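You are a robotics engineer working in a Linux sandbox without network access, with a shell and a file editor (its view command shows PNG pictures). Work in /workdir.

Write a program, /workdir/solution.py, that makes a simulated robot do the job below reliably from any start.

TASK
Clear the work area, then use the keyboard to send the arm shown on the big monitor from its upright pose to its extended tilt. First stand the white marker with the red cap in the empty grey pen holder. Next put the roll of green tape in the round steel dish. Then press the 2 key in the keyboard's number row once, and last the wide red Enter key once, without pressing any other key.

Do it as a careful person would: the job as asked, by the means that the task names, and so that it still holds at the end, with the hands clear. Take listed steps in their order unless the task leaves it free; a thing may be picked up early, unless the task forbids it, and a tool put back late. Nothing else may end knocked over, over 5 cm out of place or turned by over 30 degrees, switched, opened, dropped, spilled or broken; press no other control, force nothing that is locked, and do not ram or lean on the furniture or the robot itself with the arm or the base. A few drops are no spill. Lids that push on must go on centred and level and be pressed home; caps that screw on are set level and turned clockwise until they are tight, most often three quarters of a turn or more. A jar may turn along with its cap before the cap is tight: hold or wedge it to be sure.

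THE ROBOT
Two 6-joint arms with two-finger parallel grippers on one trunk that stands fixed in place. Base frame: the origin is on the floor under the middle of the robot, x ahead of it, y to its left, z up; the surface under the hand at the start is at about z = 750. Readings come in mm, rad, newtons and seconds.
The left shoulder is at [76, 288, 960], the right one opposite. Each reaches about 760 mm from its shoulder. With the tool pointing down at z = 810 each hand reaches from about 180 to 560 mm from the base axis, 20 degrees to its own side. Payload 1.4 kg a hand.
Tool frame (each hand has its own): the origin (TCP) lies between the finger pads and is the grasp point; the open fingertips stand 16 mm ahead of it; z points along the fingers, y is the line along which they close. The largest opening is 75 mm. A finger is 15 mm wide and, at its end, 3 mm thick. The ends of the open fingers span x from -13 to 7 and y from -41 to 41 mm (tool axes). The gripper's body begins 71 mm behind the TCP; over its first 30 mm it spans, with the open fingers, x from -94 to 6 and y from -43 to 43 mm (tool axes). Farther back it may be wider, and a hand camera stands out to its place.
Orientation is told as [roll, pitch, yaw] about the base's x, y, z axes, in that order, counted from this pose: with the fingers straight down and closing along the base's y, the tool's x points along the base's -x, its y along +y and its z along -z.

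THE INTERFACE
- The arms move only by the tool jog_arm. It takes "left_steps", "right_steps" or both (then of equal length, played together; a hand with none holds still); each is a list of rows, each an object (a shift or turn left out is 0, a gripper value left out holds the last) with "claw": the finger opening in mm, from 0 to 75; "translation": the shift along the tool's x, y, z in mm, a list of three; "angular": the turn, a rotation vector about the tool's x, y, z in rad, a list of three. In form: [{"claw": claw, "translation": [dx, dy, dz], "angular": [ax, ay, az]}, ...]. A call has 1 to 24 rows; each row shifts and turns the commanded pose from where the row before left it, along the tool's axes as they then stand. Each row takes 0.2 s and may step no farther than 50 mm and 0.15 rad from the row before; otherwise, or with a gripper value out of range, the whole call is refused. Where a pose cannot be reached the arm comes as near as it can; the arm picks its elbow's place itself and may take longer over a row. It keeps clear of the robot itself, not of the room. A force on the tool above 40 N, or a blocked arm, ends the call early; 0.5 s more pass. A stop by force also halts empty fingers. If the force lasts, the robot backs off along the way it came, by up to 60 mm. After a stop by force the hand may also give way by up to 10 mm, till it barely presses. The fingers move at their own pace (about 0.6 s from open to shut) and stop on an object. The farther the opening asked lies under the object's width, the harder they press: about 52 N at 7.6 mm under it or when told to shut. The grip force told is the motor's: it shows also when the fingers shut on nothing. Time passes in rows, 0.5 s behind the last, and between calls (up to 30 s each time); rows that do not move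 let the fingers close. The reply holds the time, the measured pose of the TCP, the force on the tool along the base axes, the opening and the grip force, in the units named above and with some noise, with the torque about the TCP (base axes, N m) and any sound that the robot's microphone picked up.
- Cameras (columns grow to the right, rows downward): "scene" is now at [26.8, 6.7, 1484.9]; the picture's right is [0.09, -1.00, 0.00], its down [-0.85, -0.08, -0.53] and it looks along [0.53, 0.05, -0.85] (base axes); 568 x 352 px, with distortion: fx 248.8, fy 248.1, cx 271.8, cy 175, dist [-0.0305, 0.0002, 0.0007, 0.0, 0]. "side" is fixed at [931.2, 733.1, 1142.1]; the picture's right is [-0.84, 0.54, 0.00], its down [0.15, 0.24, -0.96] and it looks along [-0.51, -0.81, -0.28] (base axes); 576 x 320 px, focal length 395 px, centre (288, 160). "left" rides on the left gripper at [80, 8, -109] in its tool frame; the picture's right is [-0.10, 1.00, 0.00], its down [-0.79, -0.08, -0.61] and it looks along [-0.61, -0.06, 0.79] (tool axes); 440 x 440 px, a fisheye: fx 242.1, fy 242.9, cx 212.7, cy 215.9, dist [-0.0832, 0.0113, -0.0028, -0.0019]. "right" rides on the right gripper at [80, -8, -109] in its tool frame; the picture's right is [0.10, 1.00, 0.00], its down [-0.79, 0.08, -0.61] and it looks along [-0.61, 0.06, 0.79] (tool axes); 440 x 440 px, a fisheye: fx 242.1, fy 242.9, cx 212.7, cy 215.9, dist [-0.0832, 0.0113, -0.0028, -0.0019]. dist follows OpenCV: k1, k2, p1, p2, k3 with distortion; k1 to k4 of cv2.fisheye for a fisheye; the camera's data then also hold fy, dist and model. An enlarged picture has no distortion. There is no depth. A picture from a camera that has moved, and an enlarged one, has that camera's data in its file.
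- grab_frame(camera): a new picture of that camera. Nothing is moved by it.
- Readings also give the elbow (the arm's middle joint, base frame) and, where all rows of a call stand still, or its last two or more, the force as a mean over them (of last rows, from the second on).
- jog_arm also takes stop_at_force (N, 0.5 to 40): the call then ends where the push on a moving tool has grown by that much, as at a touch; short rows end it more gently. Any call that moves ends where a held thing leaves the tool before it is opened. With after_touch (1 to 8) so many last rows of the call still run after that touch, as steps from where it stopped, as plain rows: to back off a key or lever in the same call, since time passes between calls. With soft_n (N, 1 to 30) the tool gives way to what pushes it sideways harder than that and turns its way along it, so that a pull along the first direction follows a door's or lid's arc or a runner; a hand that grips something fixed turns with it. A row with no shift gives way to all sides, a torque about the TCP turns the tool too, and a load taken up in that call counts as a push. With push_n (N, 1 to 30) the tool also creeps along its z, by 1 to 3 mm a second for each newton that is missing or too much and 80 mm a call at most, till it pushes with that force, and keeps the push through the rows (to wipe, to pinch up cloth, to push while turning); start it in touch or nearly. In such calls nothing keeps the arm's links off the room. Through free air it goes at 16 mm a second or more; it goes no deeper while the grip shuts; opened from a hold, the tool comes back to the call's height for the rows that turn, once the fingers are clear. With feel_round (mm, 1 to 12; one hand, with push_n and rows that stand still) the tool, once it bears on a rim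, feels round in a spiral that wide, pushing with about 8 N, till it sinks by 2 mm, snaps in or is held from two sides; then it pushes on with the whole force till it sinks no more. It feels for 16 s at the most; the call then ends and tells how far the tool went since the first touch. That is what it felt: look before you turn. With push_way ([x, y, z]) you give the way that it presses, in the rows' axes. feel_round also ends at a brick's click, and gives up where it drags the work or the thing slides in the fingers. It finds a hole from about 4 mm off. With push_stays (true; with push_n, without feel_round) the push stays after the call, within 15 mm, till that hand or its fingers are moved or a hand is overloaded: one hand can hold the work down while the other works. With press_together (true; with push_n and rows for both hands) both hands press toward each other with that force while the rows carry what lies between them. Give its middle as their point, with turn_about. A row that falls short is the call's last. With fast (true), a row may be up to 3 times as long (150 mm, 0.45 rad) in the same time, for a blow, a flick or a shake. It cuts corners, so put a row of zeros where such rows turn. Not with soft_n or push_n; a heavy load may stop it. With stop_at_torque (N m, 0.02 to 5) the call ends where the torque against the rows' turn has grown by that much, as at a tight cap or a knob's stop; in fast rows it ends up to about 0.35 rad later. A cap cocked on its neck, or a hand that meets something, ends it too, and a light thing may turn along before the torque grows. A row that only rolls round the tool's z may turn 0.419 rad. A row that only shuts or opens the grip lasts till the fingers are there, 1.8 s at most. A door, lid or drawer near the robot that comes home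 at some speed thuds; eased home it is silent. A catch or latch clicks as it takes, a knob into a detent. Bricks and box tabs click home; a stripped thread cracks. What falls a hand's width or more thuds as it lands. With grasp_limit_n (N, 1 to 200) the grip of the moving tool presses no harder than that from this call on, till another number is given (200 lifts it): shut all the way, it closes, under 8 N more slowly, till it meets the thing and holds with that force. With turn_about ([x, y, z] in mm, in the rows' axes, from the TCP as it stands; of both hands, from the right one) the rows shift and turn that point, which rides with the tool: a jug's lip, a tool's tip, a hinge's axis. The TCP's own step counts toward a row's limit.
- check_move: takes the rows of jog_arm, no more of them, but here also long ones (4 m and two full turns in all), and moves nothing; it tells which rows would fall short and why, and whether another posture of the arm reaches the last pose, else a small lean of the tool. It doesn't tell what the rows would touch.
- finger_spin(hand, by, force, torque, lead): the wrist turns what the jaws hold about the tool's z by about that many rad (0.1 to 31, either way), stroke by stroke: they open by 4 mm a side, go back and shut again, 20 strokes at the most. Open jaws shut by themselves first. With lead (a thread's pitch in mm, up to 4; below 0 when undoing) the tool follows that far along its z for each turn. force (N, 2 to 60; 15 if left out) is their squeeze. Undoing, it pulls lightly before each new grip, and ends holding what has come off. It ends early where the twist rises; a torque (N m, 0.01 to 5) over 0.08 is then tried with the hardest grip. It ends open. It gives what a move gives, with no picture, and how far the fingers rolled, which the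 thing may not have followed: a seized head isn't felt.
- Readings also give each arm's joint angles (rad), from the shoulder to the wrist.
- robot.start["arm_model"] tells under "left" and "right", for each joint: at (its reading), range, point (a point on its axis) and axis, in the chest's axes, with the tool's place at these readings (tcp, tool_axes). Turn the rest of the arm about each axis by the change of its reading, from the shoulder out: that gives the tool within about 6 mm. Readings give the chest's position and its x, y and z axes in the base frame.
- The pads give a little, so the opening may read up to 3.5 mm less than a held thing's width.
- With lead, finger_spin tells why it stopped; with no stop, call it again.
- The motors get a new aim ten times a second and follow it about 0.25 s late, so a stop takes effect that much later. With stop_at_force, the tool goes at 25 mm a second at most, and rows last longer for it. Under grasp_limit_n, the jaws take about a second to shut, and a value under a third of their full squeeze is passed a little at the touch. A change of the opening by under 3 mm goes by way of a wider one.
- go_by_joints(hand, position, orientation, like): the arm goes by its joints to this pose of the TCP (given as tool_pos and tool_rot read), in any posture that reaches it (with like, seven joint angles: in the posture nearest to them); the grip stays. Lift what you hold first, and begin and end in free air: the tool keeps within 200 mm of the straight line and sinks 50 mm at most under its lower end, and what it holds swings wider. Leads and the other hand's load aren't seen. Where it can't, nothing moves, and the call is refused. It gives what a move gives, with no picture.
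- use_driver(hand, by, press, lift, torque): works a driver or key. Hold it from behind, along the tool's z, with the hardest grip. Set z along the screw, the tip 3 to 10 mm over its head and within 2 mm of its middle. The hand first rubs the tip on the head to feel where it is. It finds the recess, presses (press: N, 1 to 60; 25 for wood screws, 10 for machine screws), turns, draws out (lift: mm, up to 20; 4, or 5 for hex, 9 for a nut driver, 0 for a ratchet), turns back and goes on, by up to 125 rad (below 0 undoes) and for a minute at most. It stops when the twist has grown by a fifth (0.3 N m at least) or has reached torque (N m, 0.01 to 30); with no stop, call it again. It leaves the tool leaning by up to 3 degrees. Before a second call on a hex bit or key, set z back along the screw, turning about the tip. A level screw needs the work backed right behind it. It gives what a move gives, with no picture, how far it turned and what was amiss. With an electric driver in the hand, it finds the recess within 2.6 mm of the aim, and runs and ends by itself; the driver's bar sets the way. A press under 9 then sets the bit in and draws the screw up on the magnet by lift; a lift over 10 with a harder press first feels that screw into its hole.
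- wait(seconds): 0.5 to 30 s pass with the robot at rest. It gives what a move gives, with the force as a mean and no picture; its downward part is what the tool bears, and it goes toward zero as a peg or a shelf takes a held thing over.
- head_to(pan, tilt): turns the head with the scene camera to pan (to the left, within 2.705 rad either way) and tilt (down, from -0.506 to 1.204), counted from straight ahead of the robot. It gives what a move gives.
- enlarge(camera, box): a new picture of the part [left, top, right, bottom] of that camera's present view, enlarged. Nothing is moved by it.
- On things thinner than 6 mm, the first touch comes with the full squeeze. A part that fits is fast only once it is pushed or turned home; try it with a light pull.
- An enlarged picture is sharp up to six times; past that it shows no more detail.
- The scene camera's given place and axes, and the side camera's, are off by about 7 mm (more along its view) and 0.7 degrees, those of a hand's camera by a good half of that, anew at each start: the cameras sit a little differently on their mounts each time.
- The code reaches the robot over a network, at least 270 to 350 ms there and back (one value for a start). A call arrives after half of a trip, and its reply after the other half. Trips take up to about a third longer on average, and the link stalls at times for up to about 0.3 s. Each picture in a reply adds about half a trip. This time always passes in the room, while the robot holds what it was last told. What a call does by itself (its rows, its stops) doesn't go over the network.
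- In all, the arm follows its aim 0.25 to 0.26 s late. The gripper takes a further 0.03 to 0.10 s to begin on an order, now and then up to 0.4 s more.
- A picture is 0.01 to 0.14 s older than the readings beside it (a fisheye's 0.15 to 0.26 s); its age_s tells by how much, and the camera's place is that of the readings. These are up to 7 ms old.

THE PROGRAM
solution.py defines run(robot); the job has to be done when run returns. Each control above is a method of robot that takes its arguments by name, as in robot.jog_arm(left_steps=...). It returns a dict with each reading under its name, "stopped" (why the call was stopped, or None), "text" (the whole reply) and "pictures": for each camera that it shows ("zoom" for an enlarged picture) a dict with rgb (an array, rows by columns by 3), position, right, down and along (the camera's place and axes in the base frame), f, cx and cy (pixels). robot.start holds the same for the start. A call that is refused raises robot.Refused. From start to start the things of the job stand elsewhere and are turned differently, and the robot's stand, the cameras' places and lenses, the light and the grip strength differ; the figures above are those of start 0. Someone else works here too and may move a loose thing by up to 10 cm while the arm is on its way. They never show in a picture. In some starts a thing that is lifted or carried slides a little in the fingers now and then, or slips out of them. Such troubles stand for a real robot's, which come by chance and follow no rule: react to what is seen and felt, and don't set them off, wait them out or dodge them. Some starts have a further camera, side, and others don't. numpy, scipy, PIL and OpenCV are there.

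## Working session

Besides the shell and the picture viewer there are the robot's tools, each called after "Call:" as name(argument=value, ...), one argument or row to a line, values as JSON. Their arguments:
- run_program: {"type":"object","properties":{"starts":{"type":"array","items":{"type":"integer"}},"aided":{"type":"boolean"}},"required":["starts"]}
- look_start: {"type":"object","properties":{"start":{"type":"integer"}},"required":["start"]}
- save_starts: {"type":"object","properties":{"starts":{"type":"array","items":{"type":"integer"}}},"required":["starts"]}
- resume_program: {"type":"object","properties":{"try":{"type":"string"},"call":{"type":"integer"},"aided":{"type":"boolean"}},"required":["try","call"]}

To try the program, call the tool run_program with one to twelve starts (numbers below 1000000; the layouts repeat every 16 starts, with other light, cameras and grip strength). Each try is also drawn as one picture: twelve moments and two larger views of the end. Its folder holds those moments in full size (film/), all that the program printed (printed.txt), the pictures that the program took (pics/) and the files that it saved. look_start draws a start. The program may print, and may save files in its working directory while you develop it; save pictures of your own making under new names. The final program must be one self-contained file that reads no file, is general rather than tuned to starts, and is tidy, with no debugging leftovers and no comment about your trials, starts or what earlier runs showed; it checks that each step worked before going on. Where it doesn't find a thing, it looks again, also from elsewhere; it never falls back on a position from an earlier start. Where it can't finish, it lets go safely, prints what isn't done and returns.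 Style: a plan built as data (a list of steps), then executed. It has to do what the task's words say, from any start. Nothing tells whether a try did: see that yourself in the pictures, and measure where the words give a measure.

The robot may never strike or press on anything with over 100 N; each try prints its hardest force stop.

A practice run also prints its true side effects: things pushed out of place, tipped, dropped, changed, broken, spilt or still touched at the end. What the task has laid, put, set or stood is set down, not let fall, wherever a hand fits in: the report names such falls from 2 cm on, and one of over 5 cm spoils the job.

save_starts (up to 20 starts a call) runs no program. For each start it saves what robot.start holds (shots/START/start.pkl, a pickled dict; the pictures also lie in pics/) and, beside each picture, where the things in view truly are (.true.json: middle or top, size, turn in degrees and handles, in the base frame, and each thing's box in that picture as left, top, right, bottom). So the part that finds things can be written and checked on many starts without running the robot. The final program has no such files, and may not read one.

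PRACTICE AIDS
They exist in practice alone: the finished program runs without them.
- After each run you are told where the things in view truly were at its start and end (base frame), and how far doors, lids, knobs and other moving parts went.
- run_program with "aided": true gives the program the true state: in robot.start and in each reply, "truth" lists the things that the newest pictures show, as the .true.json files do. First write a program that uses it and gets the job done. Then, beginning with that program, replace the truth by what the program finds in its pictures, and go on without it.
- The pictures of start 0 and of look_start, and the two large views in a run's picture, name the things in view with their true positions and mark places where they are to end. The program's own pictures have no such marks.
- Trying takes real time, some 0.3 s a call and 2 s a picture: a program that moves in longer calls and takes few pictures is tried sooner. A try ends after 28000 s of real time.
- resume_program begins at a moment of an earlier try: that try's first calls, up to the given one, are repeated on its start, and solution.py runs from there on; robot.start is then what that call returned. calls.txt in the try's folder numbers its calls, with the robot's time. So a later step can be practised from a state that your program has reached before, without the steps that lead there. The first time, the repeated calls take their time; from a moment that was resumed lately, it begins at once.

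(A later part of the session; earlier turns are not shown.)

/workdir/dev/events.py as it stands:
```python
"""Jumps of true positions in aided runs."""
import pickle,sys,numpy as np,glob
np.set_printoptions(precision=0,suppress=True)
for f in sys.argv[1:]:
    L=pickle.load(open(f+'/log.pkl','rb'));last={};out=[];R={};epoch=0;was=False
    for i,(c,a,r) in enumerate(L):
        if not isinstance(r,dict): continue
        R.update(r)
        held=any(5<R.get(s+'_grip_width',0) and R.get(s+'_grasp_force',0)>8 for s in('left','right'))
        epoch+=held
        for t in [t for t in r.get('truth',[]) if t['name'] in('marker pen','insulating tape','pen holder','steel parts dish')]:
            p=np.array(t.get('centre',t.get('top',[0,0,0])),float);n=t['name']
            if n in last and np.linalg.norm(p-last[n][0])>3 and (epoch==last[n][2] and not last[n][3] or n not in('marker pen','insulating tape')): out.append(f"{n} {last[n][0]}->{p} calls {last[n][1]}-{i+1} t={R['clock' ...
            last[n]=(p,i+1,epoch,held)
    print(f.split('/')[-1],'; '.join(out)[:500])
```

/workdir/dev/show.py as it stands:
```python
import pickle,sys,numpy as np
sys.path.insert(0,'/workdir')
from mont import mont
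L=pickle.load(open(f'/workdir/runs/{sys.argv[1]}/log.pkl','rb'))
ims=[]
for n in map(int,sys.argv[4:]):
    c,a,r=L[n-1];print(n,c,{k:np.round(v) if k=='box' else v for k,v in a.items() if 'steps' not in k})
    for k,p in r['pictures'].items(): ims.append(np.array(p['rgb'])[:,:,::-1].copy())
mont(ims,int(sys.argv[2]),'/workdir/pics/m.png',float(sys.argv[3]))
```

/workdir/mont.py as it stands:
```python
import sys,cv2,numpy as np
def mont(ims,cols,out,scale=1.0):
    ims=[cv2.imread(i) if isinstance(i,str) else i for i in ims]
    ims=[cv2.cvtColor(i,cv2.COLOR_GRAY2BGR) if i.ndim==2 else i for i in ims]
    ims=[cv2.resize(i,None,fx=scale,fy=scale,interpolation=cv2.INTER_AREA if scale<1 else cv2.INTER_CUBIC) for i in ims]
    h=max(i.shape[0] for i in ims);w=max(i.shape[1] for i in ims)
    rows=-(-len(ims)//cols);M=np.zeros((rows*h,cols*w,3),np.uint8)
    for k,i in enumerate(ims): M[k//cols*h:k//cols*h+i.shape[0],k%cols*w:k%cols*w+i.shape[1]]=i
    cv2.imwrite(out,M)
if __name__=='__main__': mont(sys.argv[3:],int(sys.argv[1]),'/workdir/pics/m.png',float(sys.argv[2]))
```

Call:
run_program(
  starts=[8,9,12,13,14,15,42,38],
  aided=true,
)

```text
start 8: the program ran to its end; ended at 593 s after 350 calls; force stops 0; side effects: none; picture: runs/008_start8/film.png
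truly, at the start (base frame, mm): marker pen middle [433.0, -291.0, 759.0], turned 51.0 degrees; pen holder middle [341.0, -117.0, 797.0], turned -113.0 degrees; insulating tape middle [646.0, 3.0, 775.0], turned -90.0 degrees; steel parts dish middle [645.0, 240.0, 771.0], turned -90.0 degrees; two key middle [521.0, 396.0, 786.0], slid to -0.0 (shut 0.0, open 4.0); enter key middle [483.0, 180.0, 783.0], slid to -0.0 (shut 0.0, open 4.0); space key middle [445.0, 313.0, 781.0], slid to -0.0 (shut 0.0, open 4.0); letter n key middle [464.0, 296.0, 781.0], slid to -0.0 (shut 0.0, open 4.0); letter b key middle [464.0, 315.0, 781.0], slid to -0.0 (shut 0.0, open 4.0); letter m key middle [464.0, 277.0, 781.0], slid to -0.0 (shut 0.0, open 4.0); right alt key middle [445.0, 241.0, 780.0], slid to -0.0 (shut 0.0, open 4.0); letter v key middle [464.0, 334.0, 781.0], slid to -0.0 (shut 0.0, open 4.0); comma key middle [464.0, 258.0, 781.0], slid to -0.0 (shut 0.0, open 4.0); letter h key middle [483.0, 306.0, 783.0], slid to -0.0 (shut 0.0, open 4.0); letter j key middle [483.0, 287.0, 783.0], slid to -0.0 (shut 0.0, open 4.0); letter c key middle [464.0, 353.0, 781.0], slid to -0.0 (shut 0.0, open 4.0)
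truly, at the end (base frame, mm): marker pen middle [343.0, -118.0, 821.0], turned 92.0 degrees; pen holder middle [341.0, -117.0, 797.0], turned -113.0 degrees; insulating tape middle [653.0, 239.0, 773.0], turned -66.0 degrees; steel parts dish middle [645.0, 240.0, 771.0], turned -90.0 degrees; two key middle [521.0, 396.0, 786.0], slid to -0.0 (shut 0.0, open 4.0); enter key middle [483.0, 180.0, 783.0], slid to -0.0 (shut 0.0, open 4.0); bolt middle [340.0, -555.0, 759.0], turned 7.0 degrees; bolt middle [350.0, -520.0, 759.0], turned -10.0 degrees; nut middle [425.0, -515.0, 754.0], turned -90.0 degrees; ctrl key middle [445.0, 432.0, 780.0], slid to -0.0 (shut 0.0, open 4.0); nut middle [435.0, -545.0, 754.0], turned -70.0 degrees; function key middle [445.0, 408.0, 780.0], slid to -0.0 (shut 0.0, open 4.0); shift key middle [464.0, 422.0, 782.0], slid to -0.0 (shut 0.0, open 4.0); alt key middle [445.0, 384.0, 780.0], slid to -0.0 (shut 0.0, open 4.0); test disc middle [435.0, -700.0, 822.0], turned to -0.0 degrees (shut 0.0, open 360.0); motor test jig middle [435.0, -660.0, 780.0], turned -90.0 degrees
truly, parts that move: two key slides from 0 (shut) to 4 (open) mm: -0 at the start, -0 to -0 on the way, -0 at the end; enter key slides from 0 (shut) to 4 (open) mm: -0 at the start, -0 to -0 on the way, -0 at the end; space key slides from 0 (shut) to 4 (open) mm: -0 at the start, -0 to -0 on the way, -0 at the end; letter n key slides from 0 (shut) to 4 (open) mm: -0 at the start, -0 to -0 on the way, -0 at the end; letter b key slides from 0 (shut) to 4 (open) mm: -0 at the start, -0 to -0 on the way, -0 at the end; letter m key slides from 0 (shut) to 4 (open) mm: -0 at the start, -0 to -0 on the way, -0 at the end; right alt key slides from 0 (shut) to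 4 (open) mm: -0 at the start, -0 to -0 on the way, -0 at the end; letter v key slides from 0 (shut) to 4 (open) mm: -0 at the start, -0 to -0 on the way, -0 at the end
Done: find the things and calibrate the arms
Done: stand the marker in the pen holder
Setback: the left arm stopped: stopped in row 7 (left hand): the held thing left the tool; the commanded pose is now the measured one
Done: put the tape in the dish
Done: press the 2 key
Done: press the Enter key
cpu 53s calls 351

start 9: the program ran to its end; ended at 331 s after 201 calls; force stops 0; side effects: none; picture: runs/008_start9/film.png
truly, at the start (base frame, mm): marker pen middle [526.0, -321.0, 759.0], turned -67.0 degrees; pen holder middle [367.0, -197.0, 797.0], turned -35.0 degrees; insulating tape middle [646.0, 3.0, 775.0], turned -90.0 degrees; steel parts dish middle [645.0, 240.0, 771.0], turned -90.0 degrees; two key middle [521.0, 396.0, 786.0], slid to -0.0 (shut 0.0, open 4.0); enter key middle [483.0, 180.0, 783.0], slid to -0.0 (shut 0.0, open 4.0); nut middle [425.0, -515.0, 754.0], turned -90.0 degrees; bolt middle [350.0, -520.0, 759.0], turned -10.0 degrees; washer middle [470.0, -520.0, 751.0], turned -90.0 degrees; nut middle [435.0, -545.0, 754.0], turned -70.0 degrees; bolt middle [340.0, -555.0, 759.0], turned 7.0 degrees; washer middle [490.0, -550.0, 751.0], turned -90.0 degrees; menu key middle [445.0, 194.0, 780.0], slid to -0.0 (shut 0.0, open 4.0); right ctrl key middle [445.0, 170.0, 780.0], slid to -0.0 (shut 0.0, open 4.0); system key middle [445.0, 218.0, 780.0], slid to -0.0 (shut 0.0, open 4.0); left arrow key middle [445.0, 144.0, 780.0], slid to -0.0 (shut 0.0, open 4.0)
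truly, at the end (base frame, mm): marker pen middle [365.0, -198.0, 821.0], turned 83.0 degrees; pen holder middle [367.0, -197.0, 797.0], turned -35.0 degrees; insulating tape middle [652.0, 239.0, 773.0], turned -75.0 degrees; steel parts dish middle [645.0, 240.0, 771.0], turned -90.0 degrees; two key middle [521.0, 396.0, 786.0], slid to -0.0 (shut 0.0, open 4.0); enter key middle [483.0, 180.0, 783.0], slid to -0.0 (shut 0.0, open 4.0); bolt middle [340.0, -555.0, 759.0], turned 7.0 degrees; bolt middle [350.0, -520.0, 759.0], turned -10.0 degrees; nut middle [425.0, -515.0, 754.0], turned -90.0 degrees; nut middle [435.0, -545.0, 754.0], turned -70.0 degrees; ctrl key middle [445.0, 432.0, 780.0], slid to -0.0 (shut 0.0, open 4.0); function key middle [445.0, 408.0, 780.0], slid to -0.0 (shut 0.0, open 4.0); test disc middle [435.0, -700.0, 822.0], turned to -0.0 degrees (shut 0.0, open 360.0); alt key middle [445.0, 384.0, 780.0], slid to -0.0 (shut 0.0, open 4.0); shift key middle [464.0, 422.0, 782.0], slid to -0.0 (shut 0.0, open 4.0); motor test jig middle [435.0, -660.0, 780.0], turned -90.0 degrees
truly, parts that move: two key slides from 0 (shut) to 4 (open) mm: -0 at the start, -0 to -0 on the way, -0 at the end; enter key slides from 0 (shut) to 4 (open) mm: -0 at the start, -0 to -0 on the way, -0 at the end; menu key slides from 0 (shut) to 4 (open) mm: -0 at the start, -0 to -0 on the way, -0 at the end; right ctrl key slides from 0 (shut) to 4 (open) mm: -0 at the start, -0 to -0 on the way, -0 at the end; system key slides from 0 (shut) to 4 (open) mm: -0 at the start, -0 to -0 on the way, -0 at the end; left arrow key slides from 0 (shut) to 4 (open) mm: -0 at the start, -0 to -0 on the way, -0 at the end; run switch turns from -22 (shut) to 22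 (open) degrees: -22 at the start, -22 to -22 on the way, -22 at the end; ctrl key slides from 0 (shut) to 4 (open) mm: -0 at the start, -0 to -0 on the way, -0 at the end
Done: find the things and calibrate the arms
Done: stand the marker in the pen holder
Done: put the tape in the dish
Done: press the 2 key
Done: press the Enter key
cpu 26s calls 202

start 12: the program ran to its end; ended at 356 s after 206 calls; force stops 0; side effects: none; picture: runs/008_start12/film.png
truly, at the start (base frame, mm): marker pen middle [470.0, -180.0, 759.0], turned 91.0 degrees; pen holder middle [417.0, -64.0, 797.0], turned 94.0 degrees; insulating tape middle [596.0, 3.0, 775.0], turned -90.0 degrees; steel parts dish middle [595.0, 240.0, 771.0], turned -90.0 degrees; two key middle [471.0, 396.0, 786.0], slid to -0.0 (shut 0.0, open 4.0); enter key middle [433.0, 180.0, 783.0], slid to -0.0 (shut 0.0, open 4.0); nut middle [375.0, -515.0, 754.0], turned -90.0 degrees; washer middle [420.0, -520.0, 751.0], turned -90.0 degrees; bolt middle [300.0, -520.0, 759.0], turned -10.0 degrees; nut middle [385.0, -545.0, 754.0], turned -70.0 degrees; washer middle [440.0, -550.0, 751.0], turned -90.0 degrees; left arrow key middle [395.0, 144.0, 780.0], slid to -0.0 (shut 0.0, open 4.0); right ctrl key middle [395.0, 170.0, 780.0], slid to -0.0 (shut 0.0, open 4.0); down arrow key middle [395.0, 125.0, 780.0], slid to -0.0 (shut 0.0, open 4.0); menu key middle [395.0, 194.0, 780.0], slid to -0.0 (shut 0.0, open 4.0); right arrow key middle [395.0, 106.0, 780.0], slid to -0.0 (shut 0.0, open 4.0)
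truly, at the end (base frame, mm): marker pen middle [414.0, -65.0, 821.0], turned 70.0 degrees; pen holder middle [417.0, -64.0, 797.0], turned 94.0 degrees; insulating tape middle [600.0, 239.0, 773.0], turned -60.0 degrees; steel parts dish middle [595.0, 240.0, 771.0], turned -90.0 degrees; two key middle [471.0, 396.0, 786.0], slid to -0.0 (shut 0.0, open 4.0); enter key middle [433.0, 180.0, 783.0], slid to -0.0 (shut 0.0, open 4.0); bolt middle [290.0, -555.0, 759.0], turned 7.0 degrees; bolt middle [300.0, -520.0, 759.0], turned -10.0 degrees; run switch middle [367.0, -611.0, 794.0], turned to -22.0 degrees (shut -22.0, open 22.0); nut middle [375.0, -515.0, 754.0], turned -90.0 degrees; function key middle [395.0, 408.0, 780.0], slid to -0.0 (shut 0.0, open 4.0); nut middle [385.0, -545.0, 754.0], turned -70.0 degrees; shift key middle [414.0, 422.0, 782.0], slid to -0.0 (shut 0.0, open 4.0); alt key middle [395.0, 384.0, 780.0], slid to -0.0 (shut 0.0, open 4.0); test disc middle [385.0, -700.0, 822.0], turned to -0.0 degrees (shut 0.0, open 360.0); letter z key middle [414.0, 391.0, 781.0], slid to -0.0 (shut 0.0, open 4.0)
truly, parts that move: two key slides from 0 (shut) to 4 (open) mm: -0 at the start, -0 to -0 on the way, -0 at the end; enter key slides from 0 (shut) to 4 (open) mm: -0 at the start, -0 to -0 on the way, -0 at the end; left arrow key slides from 0 (shut) to 4 (open) mm: -0 at the start, -0 to -0 on the way, -0 at the end; right ctrl key slides from 0 (shut) to 4 (open) mm: -0 at the start, -0 to -0 on the way, -0 at the end; down arrow key slides from 0 (shut) to 4 (open) mm: -0 at the start, -0 to -0 on the way, -0 at the end; menu key slides from 0 (shut) to 4 (open) mm: -0 at the start, -0 to -0 on the way, -0 at the end; right arrow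 key slides from 0 (shut) to 4 (open) mm: -0 at the start, -0 to -0 on the way, -0 at the end; ctrl key slides from 0 (shut) to 4 (open) mm: -0 at the start, -0 to -0 on the way, -0 at the end
Done: find the things and calibrate the arms
Done: stand the marker in the pen holder
Done: put the tape in the dish
Done: press the 2 key
Done: press the Enter key
cpu 27s calls 207

start 13: the program ran to its end; ended at 340 s after 209 calls; force stops 0; side effects: none; picture: runs/008_start13/film.png
truly, at the start (base frame, mm): marker pen middle [496.0, -147.0, 759.0], turned -28.0 degrees; pen holder middle [352.0, -133.0, 797.0], turned -3.0 degrees; insulating tape middle [646.0, 3.0, 775.0], turned -90.0 degrees; steel parts dish middle [674.0, 255.0, 771.0], turned -179.0 degrees; two key middle [521.0, 396.0, 786.0], slid to -0.0 (shut 0.0, open 4.0); enter key middle [483.0, 180.0, 783.0], slid to -0.0 (shut 0.0, open 4.0); nut middle [425.0, -515.0, 754.0], turned -90.0 degrees; bolt middle [350.0, -520.0, 759.0], turned -10.0 degrees; washer middle [470.0, -520.0, 751.0], turned -90.0 degrees; nut middle [435.0, -545.0, 754.0], turned -70.0 degrees; bolt middle [340.0, -555.0, 759.0], turned 7.0 degrees; washer middle [490.0, -550.0, 751.0], turned -90.0 degrees; menu key middle [445.0, 194.0, 780.0], slid to -0.0 (shut 0.0, open 4.0); right ctrl key middle [445.0, 170.0, 780.0], slid to -0.0 (shut 0.0, open 4.0); system key middle [445.0, 218.0, 780.0], slid to -0.0 (shut 0.0, open 4.0); left arrow key middle [445.0, 144.0, 780.0], slid to -0.0 (shut 0.0, open 4.0)
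truly, at the end (base frame, mm): marker pen middle [353.0, -137.0, 821.0], turned 93.0 degrees; pen holder middle [352.0, -133.0, 797.0], turned -4.0 degrees; insulating tape middle [674.0, 255.0, 773.0], turned -80.0 degrees; steel parts dish middle [674.0, 255.0, 771.0], turned -179.0 degrees; two key middle [521.0, 396.0, 786.0], slid to -0.0 (shut 0.0, open 4.0); enter key middle [483.0, 180.0, 783.0], slid to -0.0 (shut 0.0, open 4.0); bolt middle [340.0, -555.0, 759.0], turned 7.0 degrees; bolt middle [350.0, -520.0, 759.0], turned -10.0 degrees; run switch middle [417.0, -611.0, 794.0], turned to -22.0 degrees (shut -22.0, open 22.0); nut middle [425.0, -515.0, 754.0], turned -90.0 degrees; test disc middle [435.0, -700.0, 822.0], turned to -0.0 degrees (shut 0.0, open 360.0); nut middle [435.0, -545.0, 754.0], turned -70.0 degrees; function key middle [445.0, 408.0, 780.0], slid to -0.0 (shut 0.0, open 4.0); motor test jig middle [435.0, -660.0, 780.0], turned -90.0 degrees; shift key middle [464.0, 422.0, 782.0], slid to -0.0 (shut 0.0, open 4.0); alt key middle [445.0, 384.0, 780.0], slid to -0.0 (shut 0.0, open 4.0)
truly, parts that move: two key slides from 0 (shut) to 4 (open) mm: -0 at the start, -0 to -0 on the way, -0 at the end; enter key slides from 0 (shut) to 4 (open) mm: -0 at the start, -0 to -0 on the way, -0 at the end; menu key slides from 0 (shut) to 4 (open) mm: -0 at the start, -0 to -0 on the way, -0 at the end; right ctrl key slides from 0 (shut) to 4 (open) mm: -0 at the start, -0 to -0 on the way, -0 at the end; system key slides from 0 (shut) to 4 (open) mm: -0 at the start, -0 to -0 on the way, -0 at the end; left arrow key slides from 0 (shut) to 4 (open) mm: -0 at the start, -0 to -0 on the way, -0 at the end; run switch turns from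 -22 (shut) to 22 (open) degrees: -22 at the start, -22 to -22 on the way, -22 at the end; ctrl key slides from 0 (shut) to 4 (open) mm: -0 at the start, -0 to -0 on the way, -0 at the end
Done: find the things and calibrate the arms
Done: stand the marker in the pen holder
Done: put the tape in the dish
Done: press the 2 key
Done: press the Enter key
cpu 36s calls 210

start 14: the program ran to its end; ended at 342 s after 203 calls; force stops 0; side effects: none; picture: runs/008_start14/film.png
truly, at the start (base frame, mm): marker pen middle [394.0, -325.0, 759.0], turned -60.0 degrees; pen holder middle [530.0, -293.0, 797.0], turned -15.0 degrees; insulating tape middle [646.0, -47.0, 775.0], turned -90.0 degrees; steel parts dish middle [645.0, 190.0, 771.0], turned -90.0 degrees; two key middle [521.0, 346.0, 786.0], slid to -0.0 (shut 0.0, open 4.0); enter key middle [483.0, 130.0, 783.0], slid to -0.0 (shut 0.0, open 4.0); alt key middle [445.0, 334.0, 780.0], slid to -0.0 (shut 0.0, open 4.0); space key middle [445.0, 263.0, 781.0], slid to -0.0 (shut 0.0, open 4.0); letter c key middle [464.0, 303.0, 781.0], slid to -0.0 (shut 0.0, open 4.0); letter x key middle [464.0, 322.0, 781.0], slid to -0.0 (shut 0.0, open 4.0); letter v key middle [464.0, 284.0, 781.0], slid to -0.0 (shut 0.0, open 4.0); function key middle [445.0, 358.0, 780.0], slid to -0.0 (shut 0.0, open 4.0); letter z key middle [464.0, 341.0, 781.0], slid to -0.0 (shut 0.0, open 4.0); letter b key middle [464.0, 265.0, 781.0], slid to -0.0 (shut 0.0, open 4.0); letter d key middle [483.0, 313.0, 783.0], slid to -0.0 (shut 0.0, open 4.0); letter f key middle [483.0, 294.0, 783.0], slid to -0.0 (shut 0.0, open 4.0)
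truly, at the end (base frame, mm): marker pen middle [527.0, -293.0, 821.0], turned 42.0 degrees; pen holder middle [530.0, -293.0, 797.0], turned -15.0 degrees; insulating tape middle [635.0, 190.0, 773.0], turned -73.0 degrees; steel parts dish middle [645.0, 190.0, 771.0], turned -90.0 degrees; two key middle [521.0, 346.0, 786.0], slid to -0.0 (shut 0.0, open 4.0); enter key middle [483.0, 130.0, 783.0], slid to -0.0 (shut 0.0, open 4.0); bolt middle [350.0, -570.0, 759.0], turned -10.0 degrees; bolt middle [340.0, -605.0, 759.0], turned 7.0 degrees; run switch middle [417.0, -661.0, 794.0], turned to -22.0 degrees (shut -22.0, open 22.0); nut middle [425.0, -565.0, 754.0], turned -90.0 degrees; nut middle [435.0, -595.0, 754.0], turned -70.0 degrees; shift key middle [464.0, 372.0, 782.0], slid to -0.0 (shut 0.0, open 4.0); washer middle [470.0, -570.0, 751.0], turned -90.0 degrees; test disc middle [435.0, -750.0, 822.0], turned to -0.0 degrees (shut 0.0, open 360.0); motor test jig middle [435.0, -710.0, 780.0], turned -90.0 degrees; caps lock key middle [483.0, 377.0, 783.0], slid to -0.0 (shut 0.0, open 4.0)
truly, parts that move: two key slides from 0 (shut) to 4 (open) mm: -0 at the start, -0 to -0 on the way, -0 at the end; enter key slides from 0 (shut) to 4 (open) mm: -0 at the start, -0 to -0 on the way, -0 at the end; alt key slides from 0 (shut) to 4 (open) mm: -0 at the start, -0 to -0 on the way, -0 at the end; space key slides from 0 (shut) to 4 (open) mm: -0 at the start, -0 to -0 on the way, -0 at the end; letter c key slides from 0 (shut) to 4 (open) mm: -0 at the start, -0 to -0 on the way, -0 at the end; letter x key slides from 0 (shut) to 4 (open) mm: -0 at the start, -0 to -0 on the way, -0 at the end; letter v key slides from 0 (shut) to 4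 (open) mm: -0 at the start, -0 to -0 on the way, -0 at the end; function key slides from 0 (shut) to 4 (open) mm: -0 at the start, -0 to -0 on the way, -0 at the end
Done: find the things and calibrate the arms
Done: stand the marker in the pen holder
Done: put the tape in the dish
Done: press the 2 key
Done: press the Enter key
cpu 25s calls 204

start 15: the program ran to its end; ended at 389 s after 218 calls; force stops 0; side effects: none; picture: runs/008_start15/film.png
truly, at the start (base frame, mm): marker pen middle [488.0, -380.0, 759.0], turned -29.0 degrees; pen holder middle [377.0, -139.0, 797.0], turned -93.0 degrees; insulating tape middle [646.0, -47.0, 775.0], turned -90.0 degrees; steel parts dish middle [645.0, 190.0, 771.0], turned -90.0 degrees; two key middle [521.0, 346.0, 786.0], slid to -0.0 (shut 0.0, open 4.0); enter key middle [483.0, 130.0, 783.0], slid to -0.0 (shut 0.0, open 4.0); alt key middle [445.0, 334.0, 780.0], slid to -0.0 (shut 0.0, open 4.0); space key middle [445.0, 263.0, 781.0], slid to -0.0 (shut 0.0, open 4.0); letter c key middle [464.0, 303.0, 781.0], slid to -0.0 (shut 0.0, open 4.0); letter v key middle [464.0, 284.0, 781.0], slid to -0.0 (shut 0.0, open 4.0); letter x key middle [464.0, 322.0, 781.0], slid to -0.0 (shut 0.0, open 4.0); function key middle [445.0, 358.0, 780.0], slid to -0.0 (shut 0.0, open 4.0); letter b key middle [464.0, 265.0, 781.0], slid to -0.0 (shut 0.0, open 4.0); letter z key middle [464.0, 341.0, 781.0], slid to -0.0 (shut 0.0, open 4.0); letter f key middle [483.0, 294.0, 783.0], slid to -0.0 (shut 0.0, open 4.0); letter d key middle [483.0, 313.0, 783.0], slid to -0.0 (shut 0.0, open 4.0)
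truly, at the end (base frame, mm): marker pen middle [379.0, -144.0, 821.0], turned 82.0 degrees; pen holder middle [377.0, -139.0, 797.0], turned -93.0 degrees; insulating tape middle [651.0, 189.0, 773.0], turned -84.0 degrees; steel parts dish middle [645.0, 190.0, 771.0], turned -90.0 degrees; two key middle [521.0, 346.0, 786.0], slid to -0.0 (shut 0.0, open 4.0); enter key middle [483.0, 130.0, 783.0], slid to -0.0 (shut 0.0, open 4.0); bolt middle [350.0, -570.0, 759.0], turned -10.0 degrees; bolt middle [340.0, -605.0, 759.0], turned 7.0 degrees; nut middle [425.0, -565.0, 754.0], turned -90.0 degrees; nut middle [435.0, -595.0, 754.0], turned -70.0 degrees; ctrl key middle [445.0, 382.0, 780.0], slid to -0.0 (shut 0.0, open 4.0); washer middle [470.0, -570.0, 751.0], turned -90.0 degrees; function key middle [445.0, 358.0, 780.0], slid to -0.0 (shut 0.0, open 4.0); test disc middle [435.0, -750.0, 822.0], turned to -0.0 degrees (shut 0.0, open 360.0); shift key middle [464.0, 372.0, 782.0], slid to -0.0 (shut 0.0, open 4.0); motor test jig middle [435.0, -710.0, 780.0], turned -90.0 degrees
truly, parts that move: two key slides from 0 (shut) to 4 (open) mm: -0 at the start, -0 to -0 on the way, -0 at the end; enter key slides from 0 (shut) to 4 (open) mm: -0 at the start, -0 to -0 on the way, -0 at the end; alt key slides from 0 (shut) to 4 (open) mm: -0 at the start, -0 to -0 on the way, -0 at the end; space key slides from 0 (shut) to 4 (open) mm: -0 at the start, -0 to -0 on the way, -0 at the end; letter c key slides from 0 (shut) to 4 (open) mm: -0 at the start, -0 to -0 on the way, -0 at the end; letter v key slides from 0 (shut) to 4 (open) mm: -0 at the start, -0 to -0 on the way, -0 at the end; letter x key slides from 0 (shut) to 4 (open) mm: -0 at the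 start, -0 to -0 on the way, -0 at the end; function key slides from 0 (shut) to 4 (open) mm: -0 at the start, -0 to -0 on the way, -0 at the end
Done: find the things and calibrate the arms
Done: stand the marker in the pen holder
Done: put the tape in the dish
Done: press the 2 key
Done: press the Enter key
cpu 39s calls 219

start 42: the program ran to its end; ended at 356 s after 231 calls; force stops 0; side effects: none; picture: runs/008_start42/film.png
truly, at the start (base frame, mm): marker pen middle [105.0, -658.0, 759.0], turned -139.0 degrees; pen holder middle [25.0, -532.0, 797.0], turned -77.0 degrees; insulating tape middle [424.0, -561.0, 775.0], turned -135.0 degrees; steel parts dish middle [590.0, -392.0, 771.0], turned -135.0 degrees; two key middle [613.0, -194.0, 786.0], slid to -0.0 (shut 0.0, open 4.0); enter key middle [433.0, -321.0, 783.0], slid to -0.0 (shut 0.0, open 4.0); nut middle [-99.0, -771.0, 754.0], turned -135.0 degrees; bolt middle [-156.0, -721.0, 759.0], turned -55.0 degrees; washer middle [-71.0, -806.0, 751.0], turned -135.0 degrees; upper door latch middle [258.0, -915.0, 934.0], turned to 0.0 degrees (shut 0.0, open 90.0); nut middle [-113.0, -799.0, 754.0], turned -115.0 degrees; right arrow key middle [354.0, -346.0, 780.0], slid to -0.0 (shut 0.0, open 4.0); bolt middle [-187.0, -739.0, 759.0], turned -38.0 degrees; washer middle [-78.0, -841.0, 751.0], turned -135.0 degrees; page down key middle [394.0, -386.0, 784.0], slid to -0.0 (shut 0.0, open 4.0); page up key middle [408.0, -400.0, 786.0], slid to -0.0 (shut 0.0, open 4.0)
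truly, at the end (base frame, mm): marker pen middle [26.0, -531.0, 821.0], turned -175.0 degrees; pen holder middle [25.0, -532.0, 797.0], turned -77.0 degrees; insulating tape middle [594.0, -390.0, 773.0], turned -121.0 degrees; steel parts dish middle [590.0, -392.0, 771.0], turned -135.0 degrees; two key middle [613.0, -194.0, 786.0], slid to -0.0 (shut 0.0, open 4.0); enter key middle [433.0, -321.0, 783.0], slid to -0.0 (shut 0.0, open 4.0); page down key middle [394.0, -386.0, 784.0], slid to -0.0 (shut 0.0, open 4.0); right arrow key middle [354.0, -346.0, 780.0], slid to -0.0 (shut 0.0, open 4.0); page up key middle [408.0, -400.0, 786.0], slid to -0.0 (shut 0.0, open 4.0); pause key middle [425.0, -417.0, 788.0], slid to -0.0 (shut 0.0, open 4.0); up arrow key middle [381.0, -346.0, 781.0], slid to -0.0 (shut 0.0, open 4.0); end key middle [408.0, -373.0, 784.0], slid to -0.0 (shut 0.0, open 4.0); down arrow key middle [368.0, -333.0, 780.0], slid to -0.0 (shut 0.0, open 4.0); home key middle [421.0, -386.0, 786.0], slid to -0.0 (shut 0.0, open 4.0); scroll lock key middle [439.0, -404.0, 788.0], slid to -0.0 (shut 0.0, open 4.0); mounting plate middle [445.0, -582.0, 758.0], turned -135.0 degrees
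truly, parts that move: two key slides from 0 (shut) to 4 (open) mm: -0 at the start, -0 to -0 on the way, -0 at the end; enter key slides from 0 (shut) to 4 (open) mm: -0 at the start, -0 to -0 on the way, -0 at the end; upper door latch turns from 0 (shut) to 90 (open) degrees: 0 at the start, 0 to 0 on the way, 0 at the end; right arrow key slides from 0 (shut) to 4 (open) mm: -0 at the start, -0 to -0 on the way, -0 at the end; page down key slides from 0 (shut) to 4 (open) mm: -0 at the start, -0 to -0 on the way, -0 at the end; page up key slides from 0 (shut) to 4 (open) mm: -0 at the start, -0 to -0 on the way, -0 at the end; pause key slides from 0 (shut) to 4 (open) mm: -0 at the start, -0 to -0 on the way, -0 at the end; up arrow key slides from 0 (shut) to 4 (open) mm: -0 at the start, -0 to -0 on the way, -0 at the end
Done: find the things and calibrate the arms
Done: stand the marker in the pen holder
Done: put the tape in the dish
Done: press the 2 key
Done: press the Enter key
cpu 28s calls 232

start 38: the program ran to its end; ended at 370 s after 232 calls; force stops 0; side effects: none; picture: runs/008_start38/film.png
truly, at the start (base frame, mm): marker pen middle [702.0, -226.0, 759.0], turned 28.0 degrees; pen holder middle [543.0, -305.0, 797.0], turned 150.0 degrees; insulating tape middle [632.0, 70.0, 775.0], turned -45.0 degrees; steel parts dish middle [463.0, 237.0, 771.0], turned -45.0 degrees; two key middle [265.0, 260.0, 786.0], slid to -0.0 (shut 0.0, open 4.0); enter key middle [391.0, 80.0, 783.0], slid to -0.0 (shut 0.0, open 4.0); f one key middle [283.0, 277.0, 788.0], slid to -0.0 (shut 0.0, open 4.0); f two key middle [296.0, 264.0, 788.0], slid to -0.0 (shut 0.0, open 4.0); escape key middle [256.0, 304.0, 788.0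], slid to -0.0 (shut 0.0, open 4.0); f three key middle [310.0, 250.0, 788.0], slid to -0.0 (shut 0.0, open 4.0); f four key middle [323.0, 237.0, 788.0], slid to -0.0 (shut 0.0, open 4.0); one key middle [252.0, 273.0, 786.0], slid to -0.0 (shut 0.0, open 4.0); three key middle [279.0, 246.0, 786.0], slid to -0.0 (shut 0.0, open 4.0); backtick key middle [238.0, 287.0, 786.0], slid to -0.0 (shut 0.0, open 4.0); four key middle [292.0, 233.0, 786.0], slid to -0.0 (shut 0.0, open 4.0); five key middle [306.0, 219.0, 786.0], slid to -0.0 (shut 0.0, open 4.0)
truly, at the end (base frame, mm): marker pen middle [543.0, -305.0, 821.0], turned 60.0 degrees; pen holder middle [543.0, -305.0, 797.0], turned 150.0 degrees; insulating tape middle [467.0, 235.0, 773.0], turned -20.0 degrees; steel parts dish middle [463.0, 237.0, 771.0], turned -45.0 degrees; two key middle [265.0, 260.0, 786.0], slid to -0.0 (shut 0.0, open 4.0); enter key middle [391.0, 80.0, 783.0], slid to -0.0 (shut 0.0, open 4.0); crumpled tissue middle [340.0, 407.0, 764.0], its own corners [[293.0, 381.0, 750.0], [366.0, 367.0, 752.0], [390.0, 424.0, 753.0], [312.0, 454.0, 754.0]], 82% lying open; charging lead middle [348.0, 637.0, 769.0]; escape key middle [256.0, 304.0, 788.0], slid to -0.0 (shut 0.0, open 4.0); spare lead middle [375.0, 628.0, 767.0]; backtick key middle [238.0, 287.0, 786.0], slid to -0.0 (shut 0.0, open 4.0); phone middle [406.0, 524.0, 756.0], turned -15.0 degrees; one key middle [252.0, 273.0, 786.0], slid to -0.0 (shut 0.0, open 4.0); tab key middle [228.0, 270.0, 784.0], slid to -0.0 (shut 0.0, open 4.0); f one key middle [283.0, 277.0, 788.0], slid to -0.0 (shut 0.0, open 4.0); caps lock key middle [216.0, 255.0, 783.0], slid to -0.0 (shut 0.0, open 4.0)
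truly, parts that move: two key slides from 0 (shut) to 4 (open) mm: -0 at the start, -0 to -0 on the way, -0 at the end; enter key slides from 0 (shut) to 4 (open) mm: -0 at the start, -0 to -0 on the way, -0 at the end; f one key slides from 0 (shut) to 4 (open) mm: -0 at the start, -0 to -0 on the way, -0 at the end; f two key slides from 0 (shut) to 4 (open) mm: -0 at the start, -0 to -0 on the way, -0 at the end; escape key slides from 0 (shut) to 4 (open) mm: -0 at the start, -0 to -0 on the way, -0 at the end; f three key slides from 0 (shut) to 4 (open) mm: -0 at the start, -0 to -0 on the way, -0 at the end; f four key slides from 0 (shut) to 4 (open) mm: -0 at the start, -0 to -0 on the way, -0 at the end; one key slides from 0 (shut) to 4 (open) mm: -0 at the start, -0 to -0 on the way, -0 at the end
Done: find the things and calibrate the arms
Done: stand the marker in the pen holder
Done: put the tape in the dish
Setback: the hand's camera does not make out the keys
Done: press the 2 key
Done: press the Enter key
cpu 39s calls 233
```

```bash
cd /workdir; cat > dev/d.sh <<'P'
#!/bin/sh
# d.sh RUN FROM TO [width]
sed -n "/$2/,/$3/p" /workdir/runs/$1/diag.txt | sed 's/lag \[[^]]*\]//; s/-> None //; s/  */ /g' | cut -c1-${4:-170}
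P
chmod +x dev/d.sh; python dev/events.py runs/008_*; dev/d.sh 008_start8 "Done: stand" "Done: put" 150
```

```text
008_start12 
008_start13 
008_start14 
008_start15 marker pen [ 488. -380.  759.]->[ 443. -304.  759.] calls 80-81 t=155
008_start38 insulating tape [632.  70. 775.]->[629. 103. 776.] calls 124-125 t=207; insulating tape [629. 103. 776.]->[625. 150. 775.] calls 125-126 t=208
008_start42 insulating tape [ 424. -561.  775.]->[ 455. -601.  775.] calls 135-136 t=216
008_start8 marker pen [ 341. -122.  822.]->[ 343. -117.  822.] calls 112-113 t=195
008_start9 
[120 209s] PRINT Done: stand the marker in the pen holder
[122 214s] spot scene dish -> True s match 0.96 sup 75 at [635.3 230.4 791.6] h -0 ERR [-9.7 -9.6 0.1]
[123 214s] spot scene tape -> True s match 0.97 sup 96 at [637.6 -5.8 771.2] h 0 ERR [-8.4 -8.8 -3.8]
[124 219s] go left [575.3 259.7 949.7] miss [ 1.2 -1. 2.1] F [-10.2, 0.5, -2.5]
[126 221s] spot left dish -> True l match 0.90 sup 65 at [636.1 230. 791.7] h 0 ERR [ -8.9 -10. 0.2]
[128 231s] go right [574.3 -44.3 912.9] miss [-1.4 -0.5 2.3] F [-4.1, -1.9, -0.5]
[130 233s] spot right tape -> True r match 0.97 sup 94 at [636.6 -4.4 773.4] h -0 ERR [-9.4 -7.4 -1.6]
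[130 233s] choose_way tape -> (left,[inf 2.6 0.9 0.7 0.9 1.2 1.5 2.2 3.1 3.4],None) 
[130 233s] > take left tape [inf 2.6 0.9 0.7 0.9 1.2 1.5 2.2 3.1 3.4]
[131 236s] slide right [573.1 -46.3 950. ] miss [ 0.8 -1. -0.6] F [-12.7, -5.3, -3.7]
[132 242s] set_fingers left 75.00 75.0
[133 248s] go left [621.2 -1.6 837.9] miss [ 0. -1.9 1.3] F [-14.3, 8.9, -1.0]
[135 249s] spot left tape -> True l match 0.93 sup 80 at [635.5 -5.7 774.7] h 0 ERR [-10.5 -8.7 -0.3]
[138 255s] slide left [623. -3.5 808.1] miss [0.6 0.3 1.5] F [3.5, -1.6, 0.6]
[140 256s] spot left tape -> True l match 0.94 sup 78 at [635.4 -6.1 775.1] h -0 ERR [-10.6 -9.1 0.1]
[140 256s] close_in left tape [-10.3 1.8 9. ] -> True 
[143 262s] slide left [625.1 -4.2 784.1] miss [ 0.7 -0. -0.7] F [5.7, -3.8, -0.7]
[144 263s] set_fingers left 0 58.9
[145 266s] PRINT Setback: the left arm stopped: stopped in row 7 (left hand): the held thing left the tool; the commanded pose is now the measured one
[147 270s] slide left [602.8 6.3 906.6] miss [-0.7 0.2 -1.2] F [3.4, -0.2, -1.3]
[150 277s] spot scene dish -> True s match 0.96 sup 75 at [636.4 230.5 791.6] h 0 ERR [-8.6 -9.5 0.1]
[152 283s] go left [574.3 243.4 920.9] miss [ 0.8 -1.3 1.2] F [-6.5, 1.3, -0.8]
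[155 286s] slide left [575.1 241.8 950. ] miss [ 1. 0.2 -0.4] F [-4.9, 0.8, -1.2]
[157 290s] spot scene dish -> True s match 0.96 sup 75 at [636.2 230.4 791.7] h 0 ERR [-8.8 -9.6 0.2]
[160 292s] spot scene tape [631. 1. 759.5] 50 -> True s match 0.98 sup 98 at [621.5 1. 772.4] h -0 ERR [-8.5 -9. -2.6]
[161 298s] go left [576. 264.1 947.8] miss [ 1.6 -1.3 0.3] F [-9.6, -0.8, -2.7]
[163 299s] spot left dish -> True l match 0.89 sup 65 at [636.1 229.7 791.7] h 0 ERR [ -8.9 -10.3 0.2]
[164 303s] go left [566.9 41.3 916. ] miss [2.2 0.3 4.4] F [0.9, 0.0, 1.1]
[166 304s] spot left tape -> True l match 0.96 sup 93 at [619.8 -0.1 775.8] h -0 ERR [-10.2 -10.1 0.8]
[166 304s] choose_way tape -> (left,[inf 2.9 1.2 1. 1.2 1.4 1.7 2.4 3.2 3.6],None) 
[166 304s] > take left tape [inf 2.9 1.2 1. 1.2 1.4 1.7 2.4 3.2 3.6]
[167 308s] set_fingers left 75.00 75.0
[168 310s] go left [609.7 2.6 841.1] miss [ 2.2 -0.4 4.9] F [-4.0, 2.7, 0.6]
[170 312s] spot left tape -> True l match 0.95 sup 86 at [619.8 -0.2 775.8] h -0 ERR [-10.2 -10.2 0.8]
[172 315s] slide left [612.2 1.9 809.9] miss [-0.7 -0.5 -0.7] F [2.3, -1.8, 2.2]
[174 317s] spot left tape -> True l match 0.95 sup 82 at [619.7 -0.1 775.8] h 0 ERR [-10.3 -10.1 0.8]
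[174 317s] close_in left tape [-5.6 1.5 9.4] -> True 
[175 319s] slide left [614. 1.4 785.2] miss [-0.7 0.3 -0.3] F [-9.5, 5.6, 1.4]
[176 321s] set_fingers left 0 59.2
[177 323s] slide left [609.6 2.6 841.1] miss [-3.3 1.6 -8.9] F [-1.2, -0.2, -2.7]
[180 325s] spot_load left -> True l match 0.79 sup 44 | s match 0.88 sup 24 pinch [-4.3 -1.7 3.1] tilt 36.6 x [-8. -0. -6.] y [ 0. 10. -0.] w 59.2 ERR
[180 325s] > stow left
[181 330s] go left [627.3 227.2 834.9] miss [-4.4 -0.7 -8.8] F [-5.7, 0.9, 0.0]
[182 330s] spot scene dish -> True s match 0.98 sup 44 at [636. 229.7 791.8] h 0 ERR [ -9. -10.3 0.3]
[184 331s] spot left dish -> True l match 0.86 sup 41 at [635.4 229.5 791.8] h 0 ERR [ -9.6 -10.5 0.3]
[187 333s] spot_load left -> True l match 0.98 sup 74 | s match 0.98 sup 33 pinch [-1.4 -2.7 1.9] tilt 36.5 x [-8. -0. -6.] y [ 0. 10. -0.1] w 59.2 ER
[191 340s] slide left [629.5 226.3 825.6] miss [-2.3 -0.9 -3. ] F [-1.1, 0.7, -2.5]
[192 342s] slide left [629.5 226.3 805.6] miss [-2. 0.8 -5.1] F [0.5, 0.2, 1.3]
[193 342s] spot scene dish -> True s match 0.98 sup 44 at [635.3 229.5 791.8] h 0 ERR [ -9.7 -10.5 0.3]
[195 344s] spot left dish -> True l match 0.81 sup 39 at [635.2 229.5 791.7] h -0 ERR [ -9.8 -10.5 0.2]
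[198 346s] spot_load left -> True l match 1.00 sup 76 | s match 0.98 sup 32 pinch [-1.4 -3. 1.8] tilt 36.5 x [-8. 0. -5.9] y [ 0. 10. -0.] w 59.2 ERR 
[202 353s] slide left [629.3 226.1 777.4] miss [ 7.7 -1.8 7.3] F [1.7, -1.3, 2.9]
[202 353s] lower left [ 0. -0. -24.4] -> True 
[203 354s] set_fingers left 75.00 75.0
[204 357s] slide left [631.3 223.9 847.9] miss [-0.1 1.2 -1.5] F [4.4, -0.1, -2.0]
[205 359s] slide left [631.2 225.1 916.4] miss [-1.1 0.5 -5.6] F [-12.2, 2.7, -3.2]
[207 364s] spot scene dish -> True s match 0.96 sup 75 at [635.2 229.5 791.8] h -0 ERR [ -9.8 -10.5 0.3]
[209 369s] go left [571.5 249.2 928. ] miss [-2. -1.3 0.5] F [-7.7, 0.9, -1.3]
[211 370s] PRINT Done: put the tape in the dish
```

```bash
cd /workdir; grep -n "PRINT\|SOUND" runs/008_start8/diag.txt | cut -c1-100 | tail -6;  dev/d.sh 008_start8 "Done: put" "Done: press the 2" 100 | head -30; grep read_monitor runs/008_start*/diag.txt | cut -c1-70; python dev/show.py 008_start8 3 0.8 $(python - <<'P'
import pickle
L=pickle.load(open('/workdir/runs/008_start8/log.pkl','rb'))
i=[i for i,(c,a,r) in enumerate(L) if r.get('heard')=='click'][0]
print(*[j+1 for j in range(i,i+12) if L[j][0] in('grab_frame','enlarge')][:6])
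P
)
```

```text
92:[145 266s] PRINT Setback: the left arm stopped: stopped in row 7 (left hand): the held thing left
132:[211 370s] PRINT Done: put the tape in the dish
172:[270 462s] SOUND heard: click
175:[275 470s] PRINT Done: press the 2 key
214:[345 581s] SOUND heard: click
217:[351 592s] PRINT Done: press the Enter key
[211 370s] PRINT Done: put the tape in the dish
[212 373s] slide left [569.5 247.6 950. ] miss [-1.8 0.6 -0.3] F [-12.4, 0.6, -4.7]
[214 377s] spot_keyboard scene -> True kb [517.3 390.7 -90.6]
[214 377s] choose_stance 2 -> (left,[ 0.3 -1.9 808.3]) 
[215 379s] set_fingers left 0 0.0
[216 383s] go left [515.4 390.4 848.3] miss [-2.7 -1.1 -1.8] F [-3.6, 0.1, 1.3]
[217 384s] slide left [515.4 390.4 848.3] miss [1.3 1.6 1.9] F [-1.6, 0.1, -0.7]
[219 386s] spot_keyboard left -> True kb [516.4 390.1 -90.6] j [ 0.9 0.6 -0.1 1. 4.4 -1. ] root [ 3.
[220 388s] slide left [514.5 389.8 828.3] miss [ 1.1 -0.5 1.1] F [-0.3, 0.4, 2.2]
[222 390s] spot_keyboard left -> True kb [516.5 389.5 -90.6] j [ 0.9 0.6 -0.5 1.3 4.5 -0.9] root [ 4
[223 392s] slide left [514.6 389.2 816.3] miss [-0.2 -0.1 -0.1] F [1.1, 0.4, 3.2]
[225 394s] spot_keyboard left -> True kb [516.6 389.1 -90.6] j [ 1. 0.6 -0.6 1.5 4.5 -0.9] root [ 4.
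[227 399s] slide left [514.1 389.9 917.7] miss [-1.5 0.2 -1. ] F [-1.0, -0.3, -2.0]
[231 404s] read_monitor -> (0,0.00) 
[234 407s] spot_keyboard scene -> True kb [521.4 388.3 -90.6]
[234 407s] choose_stance 2 -> (left,[ 1.5 -1.2 808.3]) 
[234 407s] set_fingers left 0 0.0
[235 412s] go left [520.1 386.8 848.3] miss [ 1.1 -0.1 1.4] F [-6.1, 0.4, 0.0]
[236 413s] slide left [520.1 386.8 848.3] miss [0.9 1.1 1.3] F [3.8, 0.0, 0.4]
[238 415s] spot_keyboard left -> True kb [520.9 387.9 -90.6] j [ 1. 0.5 -0.3 1.2 4.5 -1. ] root [ 8.
[239 418s] slide left [519.6 386.4 828.3] miss [1. 0.6 2.3] F [0.5, 1.2, 1.6]
[241 419s] spot_keyboard left -> True kb [520.7 387.3 -90.7] j [ 0.9 0.5 -0.2 1.1 4.5 -1. ] root [ 8
[242 421s] slide left [519.4 385.8 816.3] miss [-2.9 -0.4 -3.1] F [-5.3, 0.8, 0.8]
[244 423s] spot_keyboard left -> True kb [520.5 386.9 -90.7] j [ 0.9 0.4 -0.1 1.1 4.5 -1.1] root [ 8
[245 425s] slide left [519.3 385.4 816.3] miss [-2.3 0.2 -0.1] F [5.5, 1.5, -2.4]
[247 426s] spot_keyboard left -> True kb [520.5 386.6 -90.7] j [ 1. 0.4 -0.1 1.1 4.5 -1.1] root [ 8.
[248 428s] slide left [519.2 385.1 816.3] miss [-1.3 0.2 -0.3] F [3.5, 0.4, -0.5]
[250 430s] spot_keyboard left -> True kb [520.4 386.3 -90.7] j [ 1. 0.4 -0.1 1.1 4.5 -1.1] root [ 8.
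[252 435s] slide left [516.5 385.2 915.5] miss [-0.7 0. -1.2] F [-4.7, 0.8, -2.7]
[256 440s] read_monitor -> (0,0.01) 
runs/008_start12/diag.txt:[184 317s] read_monitor -> (2,0.01) 
runs/008_start12/diag.txt:[207 355s] read_monitor -> (2,0.61) 
runs/008_start13/diag.txt:[190 307s] read_monitor -> (2,0.01) 
runs/008_start13/diag.txt:[210 339s] read_monitor -> (2,0.60) 
runs/008_start14/diag.txt:[184 307s] read_monitor -> (2,0.00) 
runs/008_start14/diag.txt:[204 341s] read_monitor -> (2,0.60) 
runs/008_start15/diag.txt:[199 354s] read_monitor -> (2,0.00) 
runs/008_start15/diag.txt:[219 388s] read_monitor -> (2,0.60) 
runs/008_start38/diag.txt:[190 302s] read_monitor -> (0,0.01) 
runs/008_start38/diag.txt:[212 332s] read_monitor -> (2,0.02) 
runs/008_start38/diag.txt:[233 369s] read_monitor -> (2,0.61) 
runs/008_start42/diag.txt:[212 324s] read_monitor -> (2,0.00) 
runs/008_start42/diag.txt:[232 355s] read_monitor -> (2,0.59) 
runs/008_start8/diag.txt:[231 404s] read_monitor -> (0,0.00) 
runs/008_start8/diag.txt:[256 440s] read_monitor -> (0,0.01) 
runs/008_start8/diag.txt:[275 470s] read_monitor -> (2,0.00) 
runs/008_start8/diag.txt:[295 504s] read_monitor -> (2,0.00) 
runs/008_start8/diag.txt:[299 509s] read_monitor -> (2,0.00) 
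runs/008_start8/diag.txt:[303 514s] read_monitor -> (2,0.00) 
runs/008_start8/diag.txt:[323 547s] read_monitor -> (2,0.00) 
runs/008_start8/diag.txt:[327 552s] read_monitor -> (2,0.00) 
runs/008_start8/diag.txt:[331 558s] read_monitor -> (2,0.01) 
runs/008_start8/diag.txt:[351 592s] read_monitor -> (2,0.59) 
runs/008_start9/diag.txt:[182 295s] read_monitor -> (2,0.00) 
runs/008_start9/diag.txt:[202 330s] read_monitor -> (2,0.60) 
274 grab_frame {'camera': 'scene'}
275 enlarge {'camera': 'scene', 'box': array([142., 117., 366., 255.])}
277 grab_frame {'camera': 'scene'}
278 enlarge {'camera': 'scene', 'box': array([231., 111., 334., 215.])}
```

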